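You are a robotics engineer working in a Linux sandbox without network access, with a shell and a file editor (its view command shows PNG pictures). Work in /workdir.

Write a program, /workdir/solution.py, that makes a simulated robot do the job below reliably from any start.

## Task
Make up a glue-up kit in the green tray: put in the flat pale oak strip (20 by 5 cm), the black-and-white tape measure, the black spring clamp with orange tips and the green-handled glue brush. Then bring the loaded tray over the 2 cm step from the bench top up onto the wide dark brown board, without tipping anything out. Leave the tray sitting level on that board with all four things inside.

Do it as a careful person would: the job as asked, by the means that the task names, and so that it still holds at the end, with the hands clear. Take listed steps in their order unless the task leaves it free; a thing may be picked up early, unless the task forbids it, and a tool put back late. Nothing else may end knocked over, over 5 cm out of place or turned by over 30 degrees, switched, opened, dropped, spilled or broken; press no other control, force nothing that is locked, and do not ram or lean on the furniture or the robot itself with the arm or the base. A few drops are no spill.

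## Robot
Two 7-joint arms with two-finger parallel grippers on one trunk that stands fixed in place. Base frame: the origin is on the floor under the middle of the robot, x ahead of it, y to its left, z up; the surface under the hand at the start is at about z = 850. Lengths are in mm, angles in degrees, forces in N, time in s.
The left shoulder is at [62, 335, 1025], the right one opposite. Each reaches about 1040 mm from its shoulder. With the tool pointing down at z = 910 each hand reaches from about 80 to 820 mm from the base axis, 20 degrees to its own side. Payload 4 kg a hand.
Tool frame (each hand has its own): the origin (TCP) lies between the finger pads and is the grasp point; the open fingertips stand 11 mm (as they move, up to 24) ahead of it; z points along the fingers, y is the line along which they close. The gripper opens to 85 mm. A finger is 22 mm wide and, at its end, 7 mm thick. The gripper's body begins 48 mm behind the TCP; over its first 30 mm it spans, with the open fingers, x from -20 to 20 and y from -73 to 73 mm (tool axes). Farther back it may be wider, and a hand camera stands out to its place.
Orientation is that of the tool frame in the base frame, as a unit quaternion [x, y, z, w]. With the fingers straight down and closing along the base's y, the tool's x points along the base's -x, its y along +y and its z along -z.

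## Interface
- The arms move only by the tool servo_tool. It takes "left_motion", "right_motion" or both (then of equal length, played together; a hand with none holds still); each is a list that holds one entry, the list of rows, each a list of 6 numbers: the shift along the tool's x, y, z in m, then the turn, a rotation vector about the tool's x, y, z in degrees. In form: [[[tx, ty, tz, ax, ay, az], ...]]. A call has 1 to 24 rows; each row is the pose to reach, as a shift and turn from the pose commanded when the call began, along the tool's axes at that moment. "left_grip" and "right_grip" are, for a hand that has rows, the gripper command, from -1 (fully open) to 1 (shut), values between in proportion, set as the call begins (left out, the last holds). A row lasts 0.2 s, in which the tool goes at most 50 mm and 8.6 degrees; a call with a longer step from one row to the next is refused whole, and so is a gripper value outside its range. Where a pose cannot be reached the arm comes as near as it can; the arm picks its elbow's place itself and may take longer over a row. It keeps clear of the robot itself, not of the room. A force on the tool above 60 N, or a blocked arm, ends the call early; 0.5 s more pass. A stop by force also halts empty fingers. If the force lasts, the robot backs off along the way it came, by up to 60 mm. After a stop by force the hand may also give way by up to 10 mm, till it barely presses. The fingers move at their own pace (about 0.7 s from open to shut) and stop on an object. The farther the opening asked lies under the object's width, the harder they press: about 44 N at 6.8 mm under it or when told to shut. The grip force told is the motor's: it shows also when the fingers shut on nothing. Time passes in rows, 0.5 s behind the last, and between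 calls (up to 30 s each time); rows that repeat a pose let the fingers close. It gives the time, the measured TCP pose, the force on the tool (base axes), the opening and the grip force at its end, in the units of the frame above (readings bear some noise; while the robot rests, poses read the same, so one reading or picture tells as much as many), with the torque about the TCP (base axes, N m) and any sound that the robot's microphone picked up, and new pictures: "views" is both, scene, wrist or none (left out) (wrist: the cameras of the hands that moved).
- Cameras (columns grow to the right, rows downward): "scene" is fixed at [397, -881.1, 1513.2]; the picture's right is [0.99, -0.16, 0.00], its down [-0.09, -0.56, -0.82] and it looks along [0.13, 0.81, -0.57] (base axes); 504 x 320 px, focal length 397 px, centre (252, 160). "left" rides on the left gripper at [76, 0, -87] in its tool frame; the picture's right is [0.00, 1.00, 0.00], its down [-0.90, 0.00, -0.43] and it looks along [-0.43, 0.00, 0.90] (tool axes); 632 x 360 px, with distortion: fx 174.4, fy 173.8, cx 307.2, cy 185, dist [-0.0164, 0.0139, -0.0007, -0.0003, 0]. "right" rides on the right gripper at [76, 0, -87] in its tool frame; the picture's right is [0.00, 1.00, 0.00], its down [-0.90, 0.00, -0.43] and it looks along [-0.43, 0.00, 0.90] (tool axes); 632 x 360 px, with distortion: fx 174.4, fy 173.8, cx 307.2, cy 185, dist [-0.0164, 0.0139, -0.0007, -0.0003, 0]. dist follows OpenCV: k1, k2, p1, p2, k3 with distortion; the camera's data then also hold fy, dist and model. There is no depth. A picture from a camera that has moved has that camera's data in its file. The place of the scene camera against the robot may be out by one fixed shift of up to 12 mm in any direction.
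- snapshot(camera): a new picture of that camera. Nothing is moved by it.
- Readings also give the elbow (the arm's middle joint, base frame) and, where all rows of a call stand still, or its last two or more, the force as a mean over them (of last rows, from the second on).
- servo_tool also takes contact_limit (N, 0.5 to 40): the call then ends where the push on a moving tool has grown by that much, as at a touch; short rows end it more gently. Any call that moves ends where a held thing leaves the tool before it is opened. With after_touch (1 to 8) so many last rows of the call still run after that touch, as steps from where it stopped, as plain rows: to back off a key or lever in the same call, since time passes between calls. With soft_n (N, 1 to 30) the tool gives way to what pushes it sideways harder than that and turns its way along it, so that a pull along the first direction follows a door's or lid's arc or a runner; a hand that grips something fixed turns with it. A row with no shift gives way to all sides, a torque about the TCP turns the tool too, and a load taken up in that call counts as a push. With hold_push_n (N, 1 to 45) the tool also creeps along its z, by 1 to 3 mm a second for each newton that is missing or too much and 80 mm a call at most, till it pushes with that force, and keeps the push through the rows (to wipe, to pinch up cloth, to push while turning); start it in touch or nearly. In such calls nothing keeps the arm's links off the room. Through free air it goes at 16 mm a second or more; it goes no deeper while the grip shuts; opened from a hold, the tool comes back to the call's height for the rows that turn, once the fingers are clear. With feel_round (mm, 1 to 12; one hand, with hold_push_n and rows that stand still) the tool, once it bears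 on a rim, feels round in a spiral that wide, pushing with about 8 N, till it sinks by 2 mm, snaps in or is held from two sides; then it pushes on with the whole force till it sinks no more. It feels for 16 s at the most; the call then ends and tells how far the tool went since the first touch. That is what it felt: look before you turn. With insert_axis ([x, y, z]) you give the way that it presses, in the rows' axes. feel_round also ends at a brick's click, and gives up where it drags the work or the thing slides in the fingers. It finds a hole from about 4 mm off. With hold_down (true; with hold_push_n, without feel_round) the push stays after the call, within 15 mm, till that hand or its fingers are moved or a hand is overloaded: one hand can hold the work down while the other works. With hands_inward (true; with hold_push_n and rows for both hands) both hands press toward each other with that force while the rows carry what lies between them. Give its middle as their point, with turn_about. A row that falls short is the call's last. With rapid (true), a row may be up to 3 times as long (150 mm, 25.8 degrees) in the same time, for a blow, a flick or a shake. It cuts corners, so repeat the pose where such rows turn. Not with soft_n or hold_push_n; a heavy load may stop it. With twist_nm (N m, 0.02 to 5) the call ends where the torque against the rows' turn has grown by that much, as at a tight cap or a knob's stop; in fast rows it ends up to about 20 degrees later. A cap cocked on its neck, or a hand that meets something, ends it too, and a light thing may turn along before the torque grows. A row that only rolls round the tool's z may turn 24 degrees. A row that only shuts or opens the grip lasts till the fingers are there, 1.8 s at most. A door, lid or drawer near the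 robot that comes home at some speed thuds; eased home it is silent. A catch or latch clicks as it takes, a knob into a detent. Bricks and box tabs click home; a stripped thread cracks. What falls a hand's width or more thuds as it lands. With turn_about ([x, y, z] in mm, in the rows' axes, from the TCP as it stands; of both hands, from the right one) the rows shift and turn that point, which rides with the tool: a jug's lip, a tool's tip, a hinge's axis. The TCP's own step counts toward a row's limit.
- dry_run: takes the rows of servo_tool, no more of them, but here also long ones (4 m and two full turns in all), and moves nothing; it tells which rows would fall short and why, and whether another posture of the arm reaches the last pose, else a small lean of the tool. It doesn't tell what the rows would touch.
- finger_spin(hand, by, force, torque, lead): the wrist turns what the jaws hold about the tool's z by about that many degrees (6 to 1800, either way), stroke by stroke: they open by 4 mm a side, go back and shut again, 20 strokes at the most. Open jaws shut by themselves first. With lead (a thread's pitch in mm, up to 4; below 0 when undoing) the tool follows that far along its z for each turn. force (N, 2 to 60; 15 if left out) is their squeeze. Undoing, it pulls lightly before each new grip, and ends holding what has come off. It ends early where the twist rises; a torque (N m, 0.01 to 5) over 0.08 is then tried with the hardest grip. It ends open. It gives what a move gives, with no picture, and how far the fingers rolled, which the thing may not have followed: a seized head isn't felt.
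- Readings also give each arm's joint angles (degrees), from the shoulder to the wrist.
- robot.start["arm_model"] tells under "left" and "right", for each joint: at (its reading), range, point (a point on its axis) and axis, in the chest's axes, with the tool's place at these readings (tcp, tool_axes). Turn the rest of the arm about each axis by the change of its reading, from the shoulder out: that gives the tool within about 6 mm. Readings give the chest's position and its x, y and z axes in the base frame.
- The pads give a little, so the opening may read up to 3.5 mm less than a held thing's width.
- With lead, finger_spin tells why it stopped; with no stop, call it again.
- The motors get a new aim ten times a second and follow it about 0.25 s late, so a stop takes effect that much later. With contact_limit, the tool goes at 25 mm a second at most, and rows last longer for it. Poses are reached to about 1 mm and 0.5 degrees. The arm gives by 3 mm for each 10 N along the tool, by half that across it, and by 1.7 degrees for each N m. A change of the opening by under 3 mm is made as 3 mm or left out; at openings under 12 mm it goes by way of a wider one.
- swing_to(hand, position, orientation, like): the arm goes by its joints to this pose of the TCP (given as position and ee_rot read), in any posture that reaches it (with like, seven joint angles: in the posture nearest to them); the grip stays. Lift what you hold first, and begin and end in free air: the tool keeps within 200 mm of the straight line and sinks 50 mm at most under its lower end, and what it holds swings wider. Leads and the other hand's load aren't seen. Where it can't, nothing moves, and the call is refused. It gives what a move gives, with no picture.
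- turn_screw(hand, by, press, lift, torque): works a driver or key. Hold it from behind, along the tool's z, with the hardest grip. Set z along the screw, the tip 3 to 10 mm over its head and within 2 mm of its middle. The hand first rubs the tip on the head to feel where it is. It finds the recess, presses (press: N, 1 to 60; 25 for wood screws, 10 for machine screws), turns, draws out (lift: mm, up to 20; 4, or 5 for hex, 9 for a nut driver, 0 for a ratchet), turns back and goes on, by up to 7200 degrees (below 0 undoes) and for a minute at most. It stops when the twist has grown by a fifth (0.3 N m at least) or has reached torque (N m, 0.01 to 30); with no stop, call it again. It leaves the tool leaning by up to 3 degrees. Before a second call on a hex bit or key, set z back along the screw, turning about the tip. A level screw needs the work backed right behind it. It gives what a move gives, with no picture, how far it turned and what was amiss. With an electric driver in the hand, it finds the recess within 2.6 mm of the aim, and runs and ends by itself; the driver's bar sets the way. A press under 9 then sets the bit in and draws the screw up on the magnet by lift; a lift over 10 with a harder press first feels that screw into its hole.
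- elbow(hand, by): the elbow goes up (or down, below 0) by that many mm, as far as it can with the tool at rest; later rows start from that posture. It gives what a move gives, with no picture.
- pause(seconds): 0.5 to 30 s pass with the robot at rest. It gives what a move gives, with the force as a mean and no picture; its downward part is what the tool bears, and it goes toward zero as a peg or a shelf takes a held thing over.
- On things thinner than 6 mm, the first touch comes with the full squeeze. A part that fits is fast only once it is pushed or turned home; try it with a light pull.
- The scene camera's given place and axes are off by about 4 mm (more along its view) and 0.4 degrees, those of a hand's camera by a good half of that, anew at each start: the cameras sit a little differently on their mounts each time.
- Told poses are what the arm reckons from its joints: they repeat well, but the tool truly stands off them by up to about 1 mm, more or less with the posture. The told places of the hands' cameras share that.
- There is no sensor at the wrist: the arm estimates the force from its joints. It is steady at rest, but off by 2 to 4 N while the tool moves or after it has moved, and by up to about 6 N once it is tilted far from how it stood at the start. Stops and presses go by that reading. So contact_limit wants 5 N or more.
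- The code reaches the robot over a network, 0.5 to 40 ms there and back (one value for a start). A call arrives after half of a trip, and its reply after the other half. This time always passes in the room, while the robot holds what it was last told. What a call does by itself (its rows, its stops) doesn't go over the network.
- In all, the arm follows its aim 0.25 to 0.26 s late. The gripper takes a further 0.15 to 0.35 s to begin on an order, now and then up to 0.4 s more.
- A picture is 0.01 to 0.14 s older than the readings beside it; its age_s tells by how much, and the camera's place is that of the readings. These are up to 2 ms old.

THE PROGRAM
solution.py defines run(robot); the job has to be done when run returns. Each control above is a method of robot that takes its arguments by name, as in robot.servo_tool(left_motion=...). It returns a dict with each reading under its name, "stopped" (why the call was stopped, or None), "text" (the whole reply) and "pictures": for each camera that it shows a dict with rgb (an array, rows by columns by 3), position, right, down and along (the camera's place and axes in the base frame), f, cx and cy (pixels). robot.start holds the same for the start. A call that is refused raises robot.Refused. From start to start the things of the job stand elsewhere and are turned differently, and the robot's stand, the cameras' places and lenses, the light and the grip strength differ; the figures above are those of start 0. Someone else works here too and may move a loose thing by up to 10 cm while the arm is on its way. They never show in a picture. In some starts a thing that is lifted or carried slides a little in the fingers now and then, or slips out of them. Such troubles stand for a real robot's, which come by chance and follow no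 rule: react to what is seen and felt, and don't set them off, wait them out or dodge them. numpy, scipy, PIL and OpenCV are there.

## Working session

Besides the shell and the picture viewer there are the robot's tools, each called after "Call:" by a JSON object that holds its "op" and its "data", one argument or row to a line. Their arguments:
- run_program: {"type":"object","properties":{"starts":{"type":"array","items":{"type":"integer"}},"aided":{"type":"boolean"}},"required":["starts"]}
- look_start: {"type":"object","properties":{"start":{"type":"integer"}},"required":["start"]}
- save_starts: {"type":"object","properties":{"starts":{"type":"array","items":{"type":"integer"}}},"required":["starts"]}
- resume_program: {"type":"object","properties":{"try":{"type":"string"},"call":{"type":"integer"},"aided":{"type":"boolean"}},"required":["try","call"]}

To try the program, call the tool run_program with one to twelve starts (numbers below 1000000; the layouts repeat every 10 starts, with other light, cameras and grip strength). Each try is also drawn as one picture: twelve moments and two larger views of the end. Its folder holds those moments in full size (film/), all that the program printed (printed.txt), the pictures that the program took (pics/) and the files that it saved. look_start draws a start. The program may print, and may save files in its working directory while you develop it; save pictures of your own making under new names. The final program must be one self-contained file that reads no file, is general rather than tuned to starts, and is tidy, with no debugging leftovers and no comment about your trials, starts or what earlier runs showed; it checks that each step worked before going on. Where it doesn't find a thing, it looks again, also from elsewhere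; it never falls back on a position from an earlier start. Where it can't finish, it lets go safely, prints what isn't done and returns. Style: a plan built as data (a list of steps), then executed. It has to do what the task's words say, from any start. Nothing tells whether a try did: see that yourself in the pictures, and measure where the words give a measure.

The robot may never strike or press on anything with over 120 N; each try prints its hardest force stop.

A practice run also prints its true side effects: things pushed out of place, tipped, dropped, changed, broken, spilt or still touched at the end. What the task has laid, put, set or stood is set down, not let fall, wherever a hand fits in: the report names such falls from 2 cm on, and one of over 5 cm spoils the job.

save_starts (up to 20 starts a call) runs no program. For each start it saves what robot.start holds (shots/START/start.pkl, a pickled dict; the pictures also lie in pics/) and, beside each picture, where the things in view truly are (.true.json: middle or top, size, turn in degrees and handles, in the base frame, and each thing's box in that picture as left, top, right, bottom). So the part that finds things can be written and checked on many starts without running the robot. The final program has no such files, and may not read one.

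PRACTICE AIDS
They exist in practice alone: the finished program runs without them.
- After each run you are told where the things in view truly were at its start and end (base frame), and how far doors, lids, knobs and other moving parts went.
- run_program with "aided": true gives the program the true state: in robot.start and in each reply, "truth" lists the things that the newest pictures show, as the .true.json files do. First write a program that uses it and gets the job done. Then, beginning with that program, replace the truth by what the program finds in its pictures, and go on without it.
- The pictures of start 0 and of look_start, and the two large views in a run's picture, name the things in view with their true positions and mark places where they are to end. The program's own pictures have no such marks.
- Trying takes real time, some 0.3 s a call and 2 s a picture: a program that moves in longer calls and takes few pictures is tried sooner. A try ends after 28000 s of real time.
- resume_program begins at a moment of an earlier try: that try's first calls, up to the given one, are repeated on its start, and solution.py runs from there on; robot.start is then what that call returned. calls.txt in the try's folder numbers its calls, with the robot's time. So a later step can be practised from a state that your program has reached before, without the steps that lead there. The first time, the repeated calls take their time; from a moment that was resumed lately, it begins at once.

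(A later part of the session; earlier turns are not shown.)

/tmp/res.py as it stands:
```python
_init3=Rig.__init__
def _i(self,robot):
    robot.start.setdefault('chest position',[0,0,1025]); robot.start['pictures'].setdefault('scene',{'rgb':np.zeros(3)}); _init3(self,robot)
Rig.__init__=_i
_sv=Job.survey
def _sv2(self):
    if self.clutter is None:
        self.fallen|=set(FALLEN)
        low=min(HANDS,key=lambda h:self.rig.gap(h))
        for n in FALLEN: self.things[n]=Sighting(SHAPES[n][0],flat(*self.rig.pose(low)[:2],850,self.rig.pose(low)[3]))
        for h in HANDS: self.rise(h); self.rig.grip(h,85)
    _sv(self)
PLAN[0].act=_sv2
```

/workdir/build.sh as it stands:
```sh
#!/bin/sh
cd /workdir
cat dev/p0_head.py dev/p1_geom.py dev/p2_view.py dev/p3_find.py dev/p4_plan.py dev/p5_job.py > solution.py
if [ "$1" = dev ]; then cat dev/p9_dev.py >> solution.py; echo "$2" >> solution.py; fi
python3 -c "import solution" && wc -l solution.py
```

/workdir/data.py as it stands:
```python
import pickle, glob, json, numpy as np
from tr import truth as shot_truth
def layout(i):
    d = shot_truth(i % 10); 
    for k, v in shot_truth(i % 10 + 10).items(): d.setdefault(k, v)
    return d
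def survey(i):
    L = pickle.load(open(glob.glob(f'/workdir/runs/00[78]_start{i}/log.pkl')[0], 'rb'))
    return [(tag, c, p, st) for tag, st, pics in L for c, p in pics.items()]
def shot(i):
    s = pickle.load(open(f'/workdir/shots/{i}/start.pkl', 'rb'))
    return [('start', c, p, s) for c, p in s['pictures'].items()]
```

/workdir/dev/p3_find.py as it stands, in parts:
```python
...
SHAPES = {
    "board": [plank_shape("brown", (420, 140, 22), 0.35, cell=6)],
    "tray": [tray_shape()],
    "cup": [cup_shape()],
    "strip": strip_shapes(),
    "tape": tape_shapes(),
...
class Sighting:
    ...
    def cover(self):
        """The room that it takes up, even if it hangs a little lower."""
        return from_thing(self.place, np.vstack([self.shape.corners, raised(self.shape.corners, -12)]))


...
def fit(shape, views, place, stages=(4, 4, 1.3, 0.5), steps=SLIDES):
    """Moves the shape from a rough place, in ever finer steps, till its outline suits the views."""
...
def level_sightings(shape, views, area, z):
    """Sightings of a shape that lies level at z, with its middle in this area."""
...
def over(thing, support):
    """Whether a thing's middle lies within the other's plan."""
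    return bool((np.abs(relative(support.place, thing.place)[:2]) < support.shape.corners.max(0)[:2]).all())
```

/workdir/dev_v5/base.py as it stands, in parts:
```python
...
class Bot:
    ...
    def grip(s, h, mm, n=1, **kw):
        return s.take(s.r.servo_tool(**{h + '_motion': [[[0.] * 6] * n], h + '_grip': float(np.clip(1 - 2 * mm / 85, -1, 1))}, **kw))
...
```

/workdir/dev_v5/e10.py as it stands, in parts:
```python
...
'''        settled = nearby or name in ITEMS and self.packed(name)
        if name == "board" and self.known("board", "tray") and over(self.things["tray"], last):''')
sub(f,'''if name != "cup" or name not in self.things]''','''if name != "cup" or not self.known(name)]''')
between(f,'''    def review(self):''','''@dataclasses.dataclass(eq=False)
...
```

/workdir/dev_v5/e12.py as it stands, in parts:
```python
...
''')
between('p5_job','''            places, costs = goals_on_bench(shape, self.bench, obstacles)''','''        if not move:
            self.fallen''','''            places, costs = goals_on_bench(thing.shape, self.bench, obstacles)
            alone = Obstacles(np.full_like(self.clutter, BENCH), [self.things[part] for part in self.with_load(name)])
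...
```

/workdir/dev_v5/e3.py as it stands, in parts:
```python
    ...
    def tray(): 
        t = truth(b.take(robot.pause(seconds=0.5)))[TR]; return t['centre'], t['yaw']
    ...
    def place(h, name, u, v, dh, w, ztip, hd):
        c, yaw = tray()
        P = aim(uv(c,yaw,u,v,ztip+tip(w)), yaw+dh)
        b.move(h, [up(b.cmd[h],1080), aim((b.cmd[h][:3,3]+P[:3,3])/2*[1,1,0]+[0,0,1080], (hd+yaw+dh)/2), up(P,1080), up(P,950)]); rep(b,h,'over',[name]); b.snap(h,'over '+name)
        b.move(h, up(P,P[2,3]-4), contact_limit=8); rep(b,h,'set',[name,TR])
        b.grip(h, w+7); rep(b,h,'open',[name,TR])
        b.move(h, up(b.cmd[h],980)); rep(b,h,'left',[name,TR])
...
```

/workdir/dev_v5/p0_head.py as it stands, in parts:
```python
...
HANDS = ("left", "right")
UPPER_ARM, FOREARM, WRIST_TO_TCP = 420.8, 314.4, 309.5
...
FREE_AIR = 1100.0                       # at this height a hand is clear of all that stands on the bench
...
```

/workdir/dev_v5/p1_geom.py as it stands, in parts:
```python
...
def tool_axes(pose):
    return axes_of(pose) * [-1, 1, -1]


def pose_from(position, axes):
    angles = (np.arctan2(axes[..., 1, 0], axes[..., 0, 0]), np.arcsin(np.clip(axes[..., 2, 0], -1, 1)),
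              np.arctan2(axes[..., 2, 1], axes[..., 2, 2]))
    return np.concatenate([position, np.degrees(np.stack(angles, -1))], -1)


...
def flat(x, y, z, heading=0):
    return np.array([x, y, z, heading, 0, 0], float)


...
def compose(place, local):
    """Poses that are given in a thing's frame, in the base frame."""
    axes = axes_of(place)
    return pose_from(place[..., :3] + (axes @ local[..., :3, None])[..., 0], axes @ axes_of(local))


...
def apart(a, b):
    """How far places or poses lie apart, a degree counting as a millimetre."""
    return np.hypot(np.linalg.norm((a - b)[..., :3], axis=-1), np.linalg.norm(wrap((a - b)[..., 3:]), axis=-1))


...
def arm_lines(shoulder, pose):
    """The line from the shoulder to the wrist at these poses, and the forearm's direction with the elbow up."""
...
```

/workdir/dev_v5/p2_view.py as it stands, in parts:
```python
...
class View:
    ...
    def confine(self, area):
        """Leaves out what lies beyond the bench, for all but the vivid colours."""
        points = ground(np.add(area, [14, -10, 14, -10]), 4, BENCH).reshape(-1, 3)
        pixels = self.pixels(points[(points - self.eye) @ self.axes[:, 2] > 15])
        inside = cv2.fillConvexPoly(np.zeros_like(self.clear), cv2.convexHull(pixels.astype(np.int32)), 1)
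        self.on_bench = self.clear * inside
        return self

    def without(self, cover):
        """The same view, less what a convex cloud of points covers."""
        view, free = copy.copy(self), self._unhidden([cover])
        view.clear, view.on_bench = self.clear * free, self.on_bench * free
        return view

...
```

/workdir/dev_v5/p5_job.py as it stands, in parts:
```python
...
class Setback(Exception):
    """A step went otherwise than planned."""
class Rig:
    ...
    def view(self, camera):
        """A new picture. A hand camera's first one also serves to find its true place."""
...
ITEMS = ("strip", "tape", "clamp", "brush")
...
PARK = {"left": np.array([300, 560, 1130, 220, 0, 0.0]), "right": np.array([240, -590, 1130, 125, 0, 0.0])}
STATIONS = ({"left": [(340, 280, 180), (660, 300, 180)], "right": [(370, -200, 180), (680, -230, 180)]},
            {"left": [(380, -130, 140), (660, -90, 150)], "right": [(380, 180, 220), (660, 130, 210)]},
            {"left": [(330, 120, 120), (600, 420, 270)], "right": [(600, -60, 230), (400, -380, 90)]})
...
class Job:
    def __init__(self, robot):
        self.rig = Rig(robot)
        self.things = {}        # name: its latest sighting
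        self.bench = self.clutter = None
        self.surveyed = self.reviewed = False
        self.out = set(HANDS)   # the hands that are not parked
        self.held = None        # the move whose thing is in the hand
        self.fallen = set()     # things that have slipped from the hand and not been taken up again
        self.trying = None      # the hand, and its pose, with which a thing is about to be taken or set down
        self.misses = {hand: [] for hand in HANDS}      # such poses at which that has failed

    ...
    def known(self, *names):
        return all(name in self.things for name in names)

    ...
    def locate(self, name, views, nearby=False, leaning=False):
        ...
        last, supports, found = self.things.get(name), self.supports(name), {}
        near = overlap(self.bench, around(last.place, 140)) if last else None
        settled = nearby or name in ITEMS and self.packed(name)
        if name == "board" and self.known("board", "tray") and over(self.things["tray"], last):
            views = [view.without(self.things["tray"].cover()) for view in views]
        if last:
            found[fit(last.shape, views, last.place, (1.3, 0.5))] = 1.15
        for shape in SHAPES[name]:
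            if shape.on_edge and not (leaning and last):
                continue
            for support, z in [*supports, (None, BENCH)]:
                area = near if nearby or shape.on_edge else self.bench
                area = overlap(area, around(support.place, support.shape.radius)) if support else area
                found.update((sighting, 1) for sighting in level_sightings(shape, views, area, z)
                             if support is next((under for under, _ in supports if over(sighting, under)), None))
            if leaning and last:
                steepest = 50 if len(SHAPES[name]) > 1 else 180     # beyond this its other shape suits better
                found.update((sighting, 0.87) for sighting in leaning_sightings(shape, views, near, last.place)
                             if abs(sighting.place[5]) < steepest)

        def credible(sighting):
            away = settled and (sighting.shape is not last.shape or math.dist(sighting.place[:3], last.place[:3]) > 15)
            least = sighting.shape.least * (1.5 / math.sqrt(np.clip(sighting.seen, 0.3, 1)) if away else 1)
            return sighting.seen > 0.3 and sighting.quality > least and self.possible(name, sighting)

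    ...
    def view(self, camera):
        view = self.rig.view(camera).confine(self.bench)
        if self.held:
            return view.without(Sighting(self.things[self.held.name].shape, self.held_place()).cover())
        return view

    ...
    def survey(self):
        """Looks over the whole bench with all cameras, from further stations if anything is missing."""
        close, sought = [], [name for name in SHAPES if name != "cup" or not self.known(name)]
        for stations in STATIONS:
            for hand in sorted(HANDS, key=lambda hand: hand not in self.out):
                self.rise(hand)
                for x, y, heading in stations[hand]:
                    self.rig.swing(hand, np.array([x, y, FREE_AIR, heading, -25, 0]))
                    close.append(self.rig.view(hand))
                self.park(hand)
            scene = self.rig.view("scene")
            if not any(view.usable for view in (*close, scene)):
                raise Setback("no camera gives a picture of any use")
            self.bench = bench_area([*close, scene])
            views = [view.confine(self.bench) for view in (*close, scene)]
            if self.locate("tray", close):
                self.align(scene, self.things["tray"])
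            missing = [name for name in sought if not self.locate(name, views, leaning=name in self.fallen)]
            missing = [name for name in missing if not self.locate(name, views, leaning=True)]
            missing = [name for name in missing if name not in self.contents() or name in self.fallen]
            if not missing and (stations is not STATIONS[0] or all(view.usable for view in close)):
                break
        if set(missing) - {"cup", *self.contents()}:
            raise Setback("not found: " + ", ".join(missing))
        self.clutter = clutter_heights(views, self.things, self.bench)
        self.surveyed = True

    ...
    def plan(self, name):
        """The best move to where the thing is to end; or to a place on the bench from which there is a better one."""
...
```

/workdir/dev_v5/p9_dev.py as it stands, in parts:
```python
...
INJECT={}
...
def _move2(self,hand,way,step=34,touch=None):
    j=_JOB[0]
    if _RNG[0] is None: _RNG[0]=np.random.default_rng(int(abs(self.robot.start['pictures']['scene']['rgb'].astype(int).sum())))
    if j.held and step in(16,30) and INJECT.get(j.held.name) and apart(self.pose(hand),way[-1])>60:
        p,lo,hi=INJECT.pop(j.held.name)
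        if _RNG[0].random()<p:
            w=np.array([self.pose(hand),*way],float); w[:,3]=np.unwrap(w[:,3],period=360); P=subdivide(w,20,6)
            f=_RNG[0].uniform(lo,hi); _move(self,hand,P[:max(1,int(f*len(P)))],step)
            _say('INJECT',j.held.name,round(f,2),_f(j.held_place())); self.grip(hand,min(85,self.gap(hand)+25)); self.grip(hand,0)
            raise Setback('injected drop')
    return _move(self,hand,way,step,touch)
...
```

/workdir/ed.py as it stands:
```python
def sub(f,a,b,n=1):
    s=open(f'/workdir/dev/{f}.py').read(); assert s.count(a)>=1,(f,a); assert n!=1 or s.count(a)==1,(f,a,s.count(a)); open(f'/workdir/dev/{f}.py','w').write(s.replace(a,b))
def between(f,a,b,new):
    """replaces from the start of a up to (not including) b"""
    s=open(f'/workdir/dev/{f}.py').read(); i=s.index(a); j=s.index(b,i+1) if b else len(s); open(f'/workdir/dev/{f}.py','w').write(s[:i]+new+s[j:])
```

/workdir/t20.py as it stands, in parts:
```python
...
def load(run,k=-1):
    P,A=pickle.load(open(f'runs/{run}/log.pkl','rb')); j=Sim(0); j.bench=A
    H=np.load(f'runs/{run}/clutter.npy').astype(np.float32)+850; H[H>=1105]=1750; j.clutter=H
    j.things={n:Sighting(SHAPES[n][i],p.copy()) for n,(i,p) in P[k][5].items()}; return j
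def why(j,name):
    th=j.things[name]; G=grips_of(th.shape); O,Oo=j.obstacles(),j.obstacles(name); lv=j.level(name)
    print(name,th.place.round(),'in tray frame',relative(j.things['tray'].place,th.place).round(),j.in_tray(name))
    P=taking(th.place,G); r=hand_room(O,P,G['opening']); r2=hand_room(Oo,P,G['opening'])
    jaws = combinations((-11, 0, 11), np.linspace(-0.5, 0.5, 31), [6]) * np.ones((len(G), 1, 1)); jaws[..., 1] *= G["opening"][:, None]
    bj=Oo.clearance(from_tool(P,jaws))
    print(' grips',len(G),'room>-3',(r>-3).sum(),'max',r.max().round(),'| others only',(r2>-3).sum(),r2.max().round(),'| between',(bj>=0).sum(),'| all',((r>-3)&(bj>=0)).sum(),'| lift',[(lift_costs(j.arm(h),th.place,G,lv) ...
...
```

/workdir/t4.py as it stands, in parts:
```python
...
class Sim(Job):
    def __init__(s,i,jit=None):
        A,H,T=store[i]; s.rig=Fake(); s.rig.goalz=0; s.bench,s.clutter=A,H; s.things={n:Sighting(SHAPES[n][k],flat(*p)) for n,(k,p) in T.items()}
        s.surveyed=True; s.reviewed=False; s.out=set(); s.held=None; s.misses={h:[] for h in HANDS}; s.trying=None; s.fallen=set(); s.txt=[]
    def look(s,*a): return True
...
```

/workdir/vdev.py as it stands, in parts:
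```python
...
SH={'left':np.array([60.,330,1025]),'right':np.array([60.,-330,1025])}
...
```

View /workdir/v/m.png

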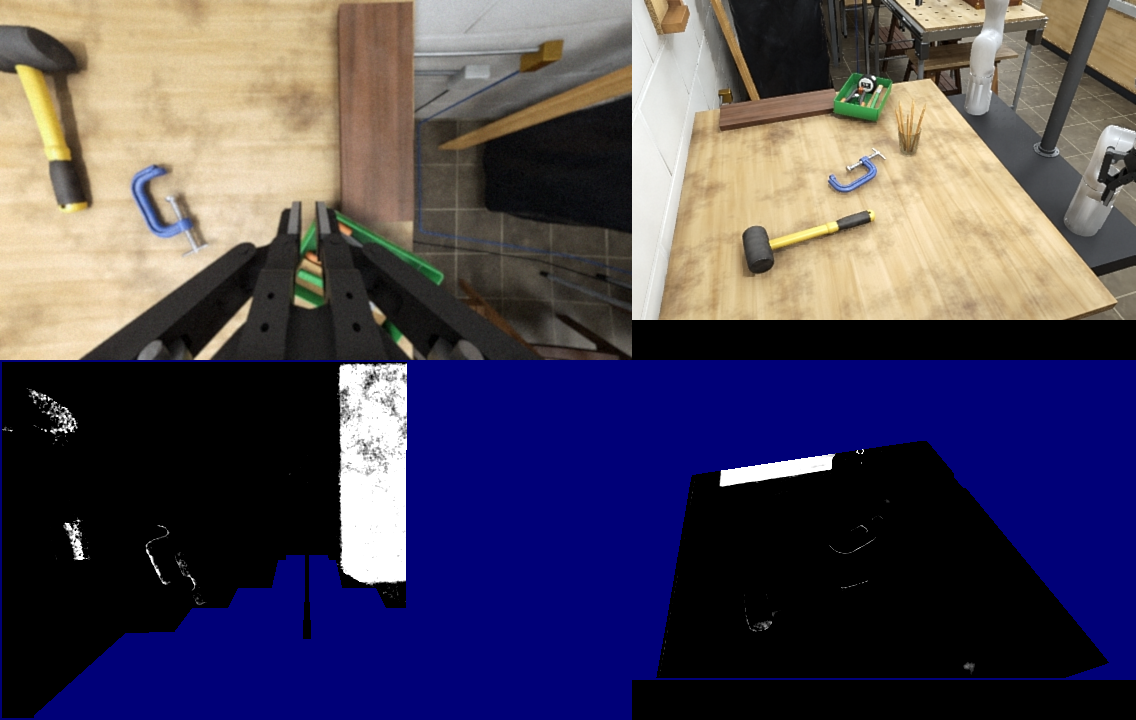

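```bash
cd /workdir && cat > t37.py <<'EOF'
import glob,re,collections,numpy as np
D=collections.defaultdict(list); MISS=collections.Counter(); BAD=collections.defaultdict(list)
for f in sorted(glob.glob('runs/0[2-4]*/dev.txt')):
    run=f.split('/')[1]
    if int(run[:3])<25: continue
    lay=int(run[-1]); L=open(f).read().split('\n')
    for i,l in enumerate(L):
        m=re.match(r'\s+locate (\w+) (ok|MISSED) (\d) at (\S+) q([\d.]+) s([\d.]+)',l)
        if not m: continue
        k=i
        while 'locate' in L[k]: k-=1
        surv='snap scene' in L[k] and 'swing' in L[k-1]
        if not surv or 'TILT' in l: continue
        if m[2]=='ok' and 'BAD' not in l: D[m[1],lay].append(float(m[5]))
        elif m[2]=='ok': BAD[m[1]].append((run[:3]+run[9:],m[5]))
        else: MISS[m[1],lay]+=1
for n in('board','tray','cup','strip','tape','clamp','brush'):
    print(n,' '.join(f"{min(D[n,l]):.2f}/{np.median(D[n,l]):.2f}" for l in range(10) if D[n,l]),'miss',[MISS[n,l] for l in range(10)],'bad',len(BAD[n]),BAD[n][:6])
EOF
python3 t37.py; cat t30.py | head -30; sed -n 1,40p vdev.py
```

```text
board 0.46/0.54 0.58/0.61 0.52/0.66 0.55/0.57 0.56/0.59 0.51/0.62 0.55/0.60 0.62/0.66 0.50/0.55 0.58/0.62 miss [0, 0, 0, 0, 0, 0, 0, 0, 0, 0] bad 0 []
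tray 0.50/0.64 0.51/0.57 0.40/0.65 0.50/0.58 0.55/0.66 0.57/0.66 0.38/0.64 0.58/0.68 0.47/0.55 0.42/0.59 miss [0, 0, 0, 0, 1, 1, 0, 0, 0, 0] bad 31 [('025202', '0.73'), ('026210', '0.67'), ('026213', '0.68'), ('026215', '0.73'), ('026222', '0.66'), ('026225', '0.72')]
cup 0.41/0.45 0.41/0.43 0.36/0.47 0.43/0.44 0.36/0.39 0.32/0.37 0.33/0.38 0.33/0.35 0.37/0.40 0.38/0.40 miss [0, 0, 0, 0, 0, 0, 0, 0, 0, 0] bad 0 []
strip 0.43/0.53 0.35/0.48 0.39/0.56 0.45/0.59 0.41/0.52 0.38/0.62 0.39/0.52 0.44/0.55 0.45/0.60 0.50/0.55 miss [0, 26, 0, 0, 0, 0, 0, 0, 0, 0] bad 1 [('036231', '0.33')]
tape 0.36/0.44 0.27/0.39 0.33/0.46 0.40/0.53 0.29/0.44 0.30/0.47 0.42/0.45 0.33/0.42 0.27/0.40 0.41/0.49 miss [0, 0, 0, 0, 0, 0, 0, 2, 0, 0] bad 38 [('025205', '0.44'), ('026211', '0.52'), ('029238', '0.35'), ('029238', '0.36'), ('029238', '0.36'), ('029238', '0.37')]
clamp 0.26/0.39 0.29/0.34 0.24/0.31 0.28/0.34 0.20/0.33 0.18/0.35 0.29/0.29 0.28/0.33 0.19/0.34 0.25/0.32 miss [0, 0, 0, 0, 0, 0, 0, 0, 0, 0] bad 2 [('031212', '0.18'), ('040256', '0.33')]
brush 0.53/0.59 0.53/0.57 0.55/0.63 0.44/0.56 0.48/0.60 0.36/0.55 0.53/0.58 0.42/0.59 0.32/0.50 0.43/0.59 miss [0, 0, 0, 0, 0, 0, 0, 0, 0, 0] bad 2 [('031212', '0.33'), ('040267', '0.50')]
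from t24 import *
def test(run):
    P,A=pickle.load(open(f'{run}/log.pkl','rb'))
    if P[0][0]!=2 and P[0][0]!=3 or not any(p[4] for p in P[:6]): return
    vs,things,A=first(os.path.basename(run)); T=[p[4] for p in P[:5] if NAMES['strip'] in p[4]][0][NAMES['strip']]; t=true_place('strip',T)
    out=[]
    for sh in SHAPES['strip']:
        F=level_sightings(sh,vs,A,BENCH)
        out+=[max([f.quality for f in F if np.hypot(*(f.place-t)[:2])<60],default=0), max([f.quality for f in F if np.hypot(*(f.place-t)[:2])>=60],default=0)]
    print(os.path.basename(run)[-3:],*[f'{x:.2f}' for x in out],'!' if out[0]<.4 or max(out[1:])>.33 else '',flush=True)
for run in sys.argv[1:]:
    try: test(run)
    except Exception as e: pass
from data import *
import os,time
for f in ('p0_head','p1_geom','p2_view','p3_find','p4_plan','p5_job'):
    if os.path.exists(f'/workdir/dev/{f}.py'): exec(open(f'/workdir/dev/{f}.py').read())
SH={'left':np.array([60.,330,1025]),'right':np.array([60.,-330,1025])}
def mk(V):
    vs=[View(p,robot_bulk(st,SH)) for tag,c,p,st in V]; A=bench_area(vs)
    for v in vs: v.confine(A); v.area=A
    return vs
def false(v):
    im=np.zeros(v.tone.shape,np.float32)
    for k,c in dict(green=(0,255,0),brown=(160,0,160),orange=(0,0,255),grey=(160,100,60),white=(95,155,195),pencil=(0,128,128),oak=(0,110,110)).items():
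        im+=v.colour(k)[...,None]*np.float32(c)
    im=im*(0.35+0.65*v.clear[...,None])+ (1-v.clear[...,None])*np.float32([0,0,50])
    return np.clip(im,0,255).astype(np.uint8)
NAMES={'tray':'green order tray','board':'short walnut board','cup':'pencil cup','strip':'oak offcut','tape':'tape measure','clamp':'spring clamp','brush':'glue brush'}
def true_place(n,t):
    p=flat(*t['centre'][:2],t['foot_top_z'][0],t['yaw'])
    if n=='clamp': p=compose(p,flat(0,-21.5,0)); p[2]=t['centre'][2]-12
    return p
def err(n,s,t):
    d=relative(true_place(n,t),s.place); d[3]=wrap(d[3],s.shape.period); return d
```

```bash
cd /workdir && cat > t38.py <<'EOF'
# replays the surveys of a clean run from its saved pictures
from t35 import *
import vdev
def load_pic(f,gaps):
    d=json.load(open(f+'.json')); d['rgb']=np.array(Image.open(f+'.png').convert('RGB')); R={}
    for h in HANDS:
        p=PARK[h]
        if f.endswith(h):
            r,dn,al=(np.array(d[k]) for k in('right','down','along')); z=-0.43*dn+0.903*al; z/=np.linalg.norm(z); x=np.cross(r,z); A=np.stack([x,np.cross(z,x),z],1)
            p=pose_from(np.array(d['position'])-A@[76,0,-87],A*[-1,1,-1])
            for st in STATIONS:
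                for a,b,c in st[h]:
                    q=np.array([a,b,FREE_AIR,c,-25,0.])
                    if apart(p,q)<8: p=q
        line,fore=arm_lines(SH[h],p)
        R.update({h+'_position':p[:3],h+'_ee_rot':Rotation.from_matrix(tool_axes(p)).as_quat(),h+'_finger_gap':gaps[h],h+'_elbow':SH[h]+line-FOREARM*fore})
    return d,R
class Replay(Rig):
    def __init__(s,D): s.D=D; s.shoulders=SH; s.offsets={'scene':np.zeros(3)}; s.gaps=dict(left=85,right=85); s.queue=[]; s.readings=load_pic(D+'000_scene',s.gaps)[1]
    def call(s,control,**k):
        if control!='snapshot': return {'stopped':None}
        n=next(n for n in s.queue if n.endswith(k['camera'])); s.queue.remove(n); d,s.readings=load_pic(s.D+n,s.gaps); s.used.append(n); return {'pictures':{k['camera']:d}}
    def swing(s,*a): pass
def job(D):
    j=Sim(0); j.rig=Replay(D); j.rig.used=[]; j.things={}; j.clutter=j.bench=None; j.rise=lambda h:0; j.park=lambda h:0; return j
def show(j): print(j.rig.used[-1],j.bench,*[f'\n   {n} {s.place.round()} q{s.quality:.2f} s{s.seen:.1f}' for n,s in j.things.items()])
def names(D,first): return [n for n in sorted(os.path.basename(f)[:-4] for f in glob.glob(D+'*.png')) if int(n[:3])>=first]
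def after_slip():
    D='runs/048_start560894/pics/'; j=job(D); j.rig.queue=names(D,1); j.survey(); show(j)
    j.things['tray']=Sighting(SHAPES['tray'][0],flat(545,-323,850,61)); j.fallen.add('tray')
    for n in ITEMS: j.things[n]=Sighting(SHAPES[n][0],{'strip':flat(498,-298,854,-120),'brush':flat(502,-299,872,63),'clamp':compose(flat(593,-328,854,-119),flat(0,-21.5,0)),'tape':flat(511,-394,854,150)}[n])
    j.rig.gaps=dict(left=58,right=10); j.rig.queue=names(D,189); return j
if __name__=='__main__':
    j=after_slip()
    for k in range(2):
        j.survey(); show(j)
        try: m=j.plan('tray'); print(m.hand,m.cost,m.grip['pose'].round(),m.goal.round(),m.final)
        except Setback as e: print(e); why(j,'tray')
EOF
python3 t38.py; for f in 189_right 201_left 212_left 224_left 236_left 248_left 260_left; do cut -c1-45 runs/048_start560894/pics/$f.json; echo; done
```

```text
015_scene [ 220. 1145. -445.  600.] 
   tray [ 363. -324.  850.  103.    0.    0.] q0.63 s2.5 
   board [ 846. -365.  850.    1.    0.    0.] q0.62 s1.9 
   cup [478. -12. 850.   0.   0.   0.] q0.38 s3.0 
   strip [574. 361. 850.  75.   0.   0.] q0.45 s3.6 
   tape [ 532. -116.  850.   83.    0.    0.] q0.36 s4.3 
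   clamp [324. -26. 850. 165.   0.   0.] q0.26 s2.3 
   brush [347. 200. 850. 181.   0.   0.] q0.57 s3.0
198_scene [ 225. 1155. -445.  600.] 
   tray [ 546. -324.  864.   61.    3.   -5.] q0.65 s2.9 
   board [ 857. -351.  907.   -2.  -17.   -1.] q0.39 s0.8 
   cup [478. -12. 850.   0.   0.   0.] q0.38 s3.0 
   strip [ 498. -297.  864. -119.   -3.    5.] q0.35 s3.0 
   tape [ 515. -394.  865.  151.   -5.   -3.] q0.43 s1.2 
   clamp [ 578. -318.  871. -118.   -3.    5.] q0.34 s2.4 
   brush [ 504. -300.  882.   64.    3.   -5.] q0.53 s2.8
neither hand can bring the tray to its place
tray [ 546. -324.  864.   61.    3.   -5.] in tray frame [0. 0. 0. 0. 0. 0.] True
 grips 1728 room>-3 88 max 6.0 | others only 1060 168.0 | between 1728 | all 88 | lift [np.int64(326), np.int64(1662)] picks [np.int64(0), np.int64(88)]
210_scene [ 225. 1155. -445.  600.] 
   tray [ 546. -324.  864.   61.    3.   -5.] q0.66 s2.9 
   board [ 846. -366.  850.    1.    0.    0.] q0.36 s2.0 
   cup [478. -12. 850.   0.   0.   0.] q0.38 s3.0 
   strip [ 498. -297.  864. -119.   -3.    5.] q0.35 s3.0 
   tape [ 518. -397.  865.  151.   -5.   -3.] q0.50 s1.2 
   clamp [ 577. -318.  871. -118.   -3.    5.] q0.33 s2.5 
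   brush [ 503. -300.  882.   64.    3.   -5.] q0.51 s2.8
right 23.80800025177002 [ -7. -78.  47. 180. -25.   0.] [ 846. -366.  872.    1.    0.    0.] True
{"position": [403.0, -199.5, 1212.0], "right"

{"position": [371.1, 279.5, 1210.2], "right":

{"position": [371.6, 279.3, 1210.4], "right":

{"position": [370.8, 279.6, 1210.8], "right":

{"position": [371.3, 279.3, 1209.8], "right":

{"position": [371.4, 278.8, 1210.5], "right":

{"position": [371.6, 278.9, 1210.4], "right":
```

```bash
cd /workdir && cp -r dev dev_v6 && cat > t39.py <<'EOF'
from t38 import *
j=after_slip(); sh=SHAPES['board'][0]; T=flat(845,-365,850,1); tray=Sighting(SHAPES['tray'][0],np.array([546,-324,864,61,3,-5.]))
for k in range(3):
    vs=[j.rig.view(n.split('_')[1]).confine(j.bench) for n in list(j.rig.queue[:5])]
    for tag,V in (('plain',vs),('masked',[v.without(tray.cover()) for v in vs])):
        s=fit(sh,V,T,(1.3,.5)); print(tag,s.place.round(),round(s.quality,2),round(s.seen,1),[(float(round(f.quality,2)),float(round(f.seen,1))) for f in (fit(sh,[v],T,(1.3,.5)) for v in V)],[float(round(f.quality,2)) for f in level_sightings(sh,V,j.bench,850)])
j.rig.queue=names('runs/048_start560894/pics/',1); j.rig.gaps=dict(left=85,right=85)
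vs=[j.rig.view(n.split('_')[1]).confine(j.bench) for n in list(j.rig.queue[:5])]; print('first',[(float(round(f.quality,2)),float(round(f.seen,1))) for f in (fit(sh,[v],T,(1.3,.5)) for v in vs)])
EOF
python3 t39.py | tail -7
```

```text
plain [ 846. -366.  850.    1.    0.    0.] 0.33 1.9 [(0.18, 0.4), (0.41, 0.7), (0.0, 0.1), (0.2, 0.1), (0.43, 0.7)] [0.33, 0.24, 0.18]
masked [ 846. -366.  850.    1.    0.    0.] 0.49 1.1 [(0.64, 0.1), (0.48, 0.6), (0.0, 0.0), (0.31, 0.1), (0.68, 0.4)] [0.49, 0.24, 0.32]
plain [ 846. -365.  850.    1.    0.    0.] 0.35 2.0 [(0.0, 0.1), (0.28, 0.2), (0.21, 0.4), (0.41, 0.7), (0.43, 0.7)] [0.34, 0.26, 0.2]
masked [ 846. -365.  850.    1.    0.    0.] 0.5 1.2 [(0.0, 0.0), (0.39, 0.1), (0.59, 0.1), (0.48, 0.6), (0.68, 0.4)] [0.51, 0.27, 0.33]
plain [ 847. -366.  850.    1.    0.    0.] 0.35 2.0 [(0.0, 0.1), (0.3, 0.2), (0.17, 0.4), (0.41, 0.7), (0.43, 0.7)] [0.34, 0.26, 0.2]
masked [ 846. -366.  850.    2.    0.    0.] 0.51 1.2 [(0.0, 0.0), (0.47, 0.1), (0.56, 0.1), (0.49, 0.6), (0.68, 0.4)] [0.51, 0.3, 0.33]
first [(0.02, 0.1), (0.24, 0.2), (0.69, 0.4), (0.61, 0.6), (0.65, 0.7)]
```

```bash
cd /workdir && python3 - <<'EOF'
from ed import *
sub('p5_job',"""        if name == "board" and self.known("board", "tray") and over(self.things["tray"], last):
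""","""        leaning = leaning and last and name in ("tray", *ITEMS)
        if name == "board" and self.known("tray") and not self.held:
""")
sub('p5_job',"if shape.on_edge and not (leaning and last):","if shape.on_edge and not leaning:")
sub('p5_job',"            if leaning and last:\n","            if leaning:\n")
sub('p5_job',"""        self.surveyed = self.reviewed = False
""","""        self.surveyed = self.reviewed = False
        self.stumped = False    # the last plan found no move
""")
sub('p5_job',"from further stations if anything is missing.","from further stations if anything is missing or amiss.")
sub('p5_job',"""            if not missing and (stations is not STATIONS[0] or all(view.usable for view in close)):
""","""            dazzled = stations is STATIONS[0] and not all(view.usable for view in close)
            if not (missing or dazzled or self.stumped):
""")
sub('p5_job',"""        if not move:
            raise Setback(f"neither hand""","""        self.stumped = not move
        if self.stumped:
            raise Setback(f"neither hand""")
EOF
sed -i 's/s.surveyed=True; s.reviewed=False;/s.surveyed=True; s.stumped=False; s.reviewed=False;/' t4.py; ./build.sh && python3 t38.py | tail -18
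```

```text
1608 solution.py
198_scene [ 225. 1155. -445.  600.] 
   tray [ 546. -324.  864.   61.    3.   -5.] q0.65 s2.9 
   board [ 846. -366.  850.    1.    0.    0.] q0.49 s1.2 
   cup [478. -12. 850.   0.   0.   0.] q0.38 s3.0 
   strip [ 498. -297.  864. -119.   -3.    5.] q0.35 s3.0 
   tape [ 515. -394.  865.  151.   -5.   -3.] q0.43 s1.2 
   clamp [ 578. -318.  871. -118.   -3.    5.] q0.34 s2.4 
   brush [ 504. -300.  882.   64.    3.   -5.] q0.53 s2.8
right 23.80800025177002 [ -7. -78.  47. 180. -25.   0.] [ 846. -366.  872.    1.    0.    0.] True
210_scene [ 225. 1155. -445.  600.] 
   tray [ 546. -324.  864.   61.    3.   -5.] q0.66 s2.9 
   board [ 846. -365.  850.    1.    0.    0.] q0.52 s1.2 
   cup [478. -12. 850.   0.   0.   0.] q0.38 s3.0 
   strip [ 498. -297.  864. -119.   -3.    5.] q0.35 s3.0 
   tape [ 518. -397.  865.  151.   -5.   -3.] q0.50 s1.2 
   clamp [ 577. -318.  871. -118.   -3.    5.] q0.33 s2.5 
   brush [ 503. -300.  882.   64.    3.   -5.] q0.51 s2.8
right 23.80800025177002 [ -7. -78.  47. 180. -25.   0.] [ 846. -365.  872.    1.    0.    0.] True
```

```bash
cd /workdir && ./build.sh dev "$(cat /tmp/res.py)
FALLEN=['tray']"; cat lg.sh
```

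```text
1708 solution.py
#!/bin/sh
# brief log: set-downs, setbacks, doubtful sightings
for d in "$@"; do for f in /workdir/runs/$d*/dev.txt; do echo "== $f"; grep -E "^GRASP|INJECT|SETBACK|BAD|MISSED|FAR|SOUND|^real|left the tool|RELAY" $f | cut -c1-135; done; done
```

Call:
{"op": "resume_program", "data": {
  "try": "048_start560894",
  "call": 163,
  "aided": true
}}

```text
start 560894: the program ran to its end; ended at 398 s after 38 calls; force stops 0; side effects: none; picture: runs/049_start560894/film.png
truly, at the start (base frame, mm): oak offcut middle [572.0, 360.0, 859.0], turned -105.0 degrees; green order tray middle [361.0, -323.0, 875.0], turned 103.0 degrees; glue brush middle [345.0, 199.0, 856.0], turned -179.0 degrees; spring clamp middle [318.0, -47.0, 862.0], turned 164.0 degrees; tape measure middle [532.0, -117.0, 883.0], turned 88.0 degrees; short walnut board middle [843.0, -365.0, 861.0], turned -179.0 degrees; pencil middle [463.0, 12.0, 928.0], turned 120.0 degrees; pencil middle [449.0, -11.0, 928.0], turned 180.0 degrees; pencil middle [491.0, 12.0, 928.0], turned 60.0 degrees; pencil middle [463.0, -34.0, 928.0], turned -120.0 degrees; pencil middle [505.0, -11.0, 928.0], turned 0.0 degrees; pencil middle [491.0, -34.0, 928.0], turned -60.0 degrees; pencil cup middle [477.0, -11.0, 893.0], turned 0.0 degrees; g clamp middle [653.0, 50.0, 863.0], turned 25.0 degrees
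truly, at the end (base frame, mm): oak offcut middle [844.0, -417.0, 885.0], turned 1.0 degrees; green order tray middle [846.0, -365.0, 897.0], turned -179.0 degrees; glue brush middle [845.0, -414.0, 900.0], turned -179.0 degrees; spring clamp middle [825.0, -318.0, 888.0], turned 2.0 degrees; tape measure middle [922.0, -355.0, 909.0], turned -91.0 degrees; short walnut board middle [843.0, -365.0, 861.0], turned -179.0 degrees
Done: the tray stands on the board with all four things in it.
```

```bash
cd /workdir && python3 - <<'EOF'
from ed import *
sub('p9_dev',"p,lo,hi=INJECT.pop(j.held.name)","p,lo,hi=INJECT[j.held.name].pop(0) if isinstance(INJECT[j.held.name],list) else INJECT.pop(j.held.name)")
EOF
./build.sh dev "INJECT.update(tray=[(1,.4,.75),(1,.2,.8)])"
```

```text
1695 solution.py
```

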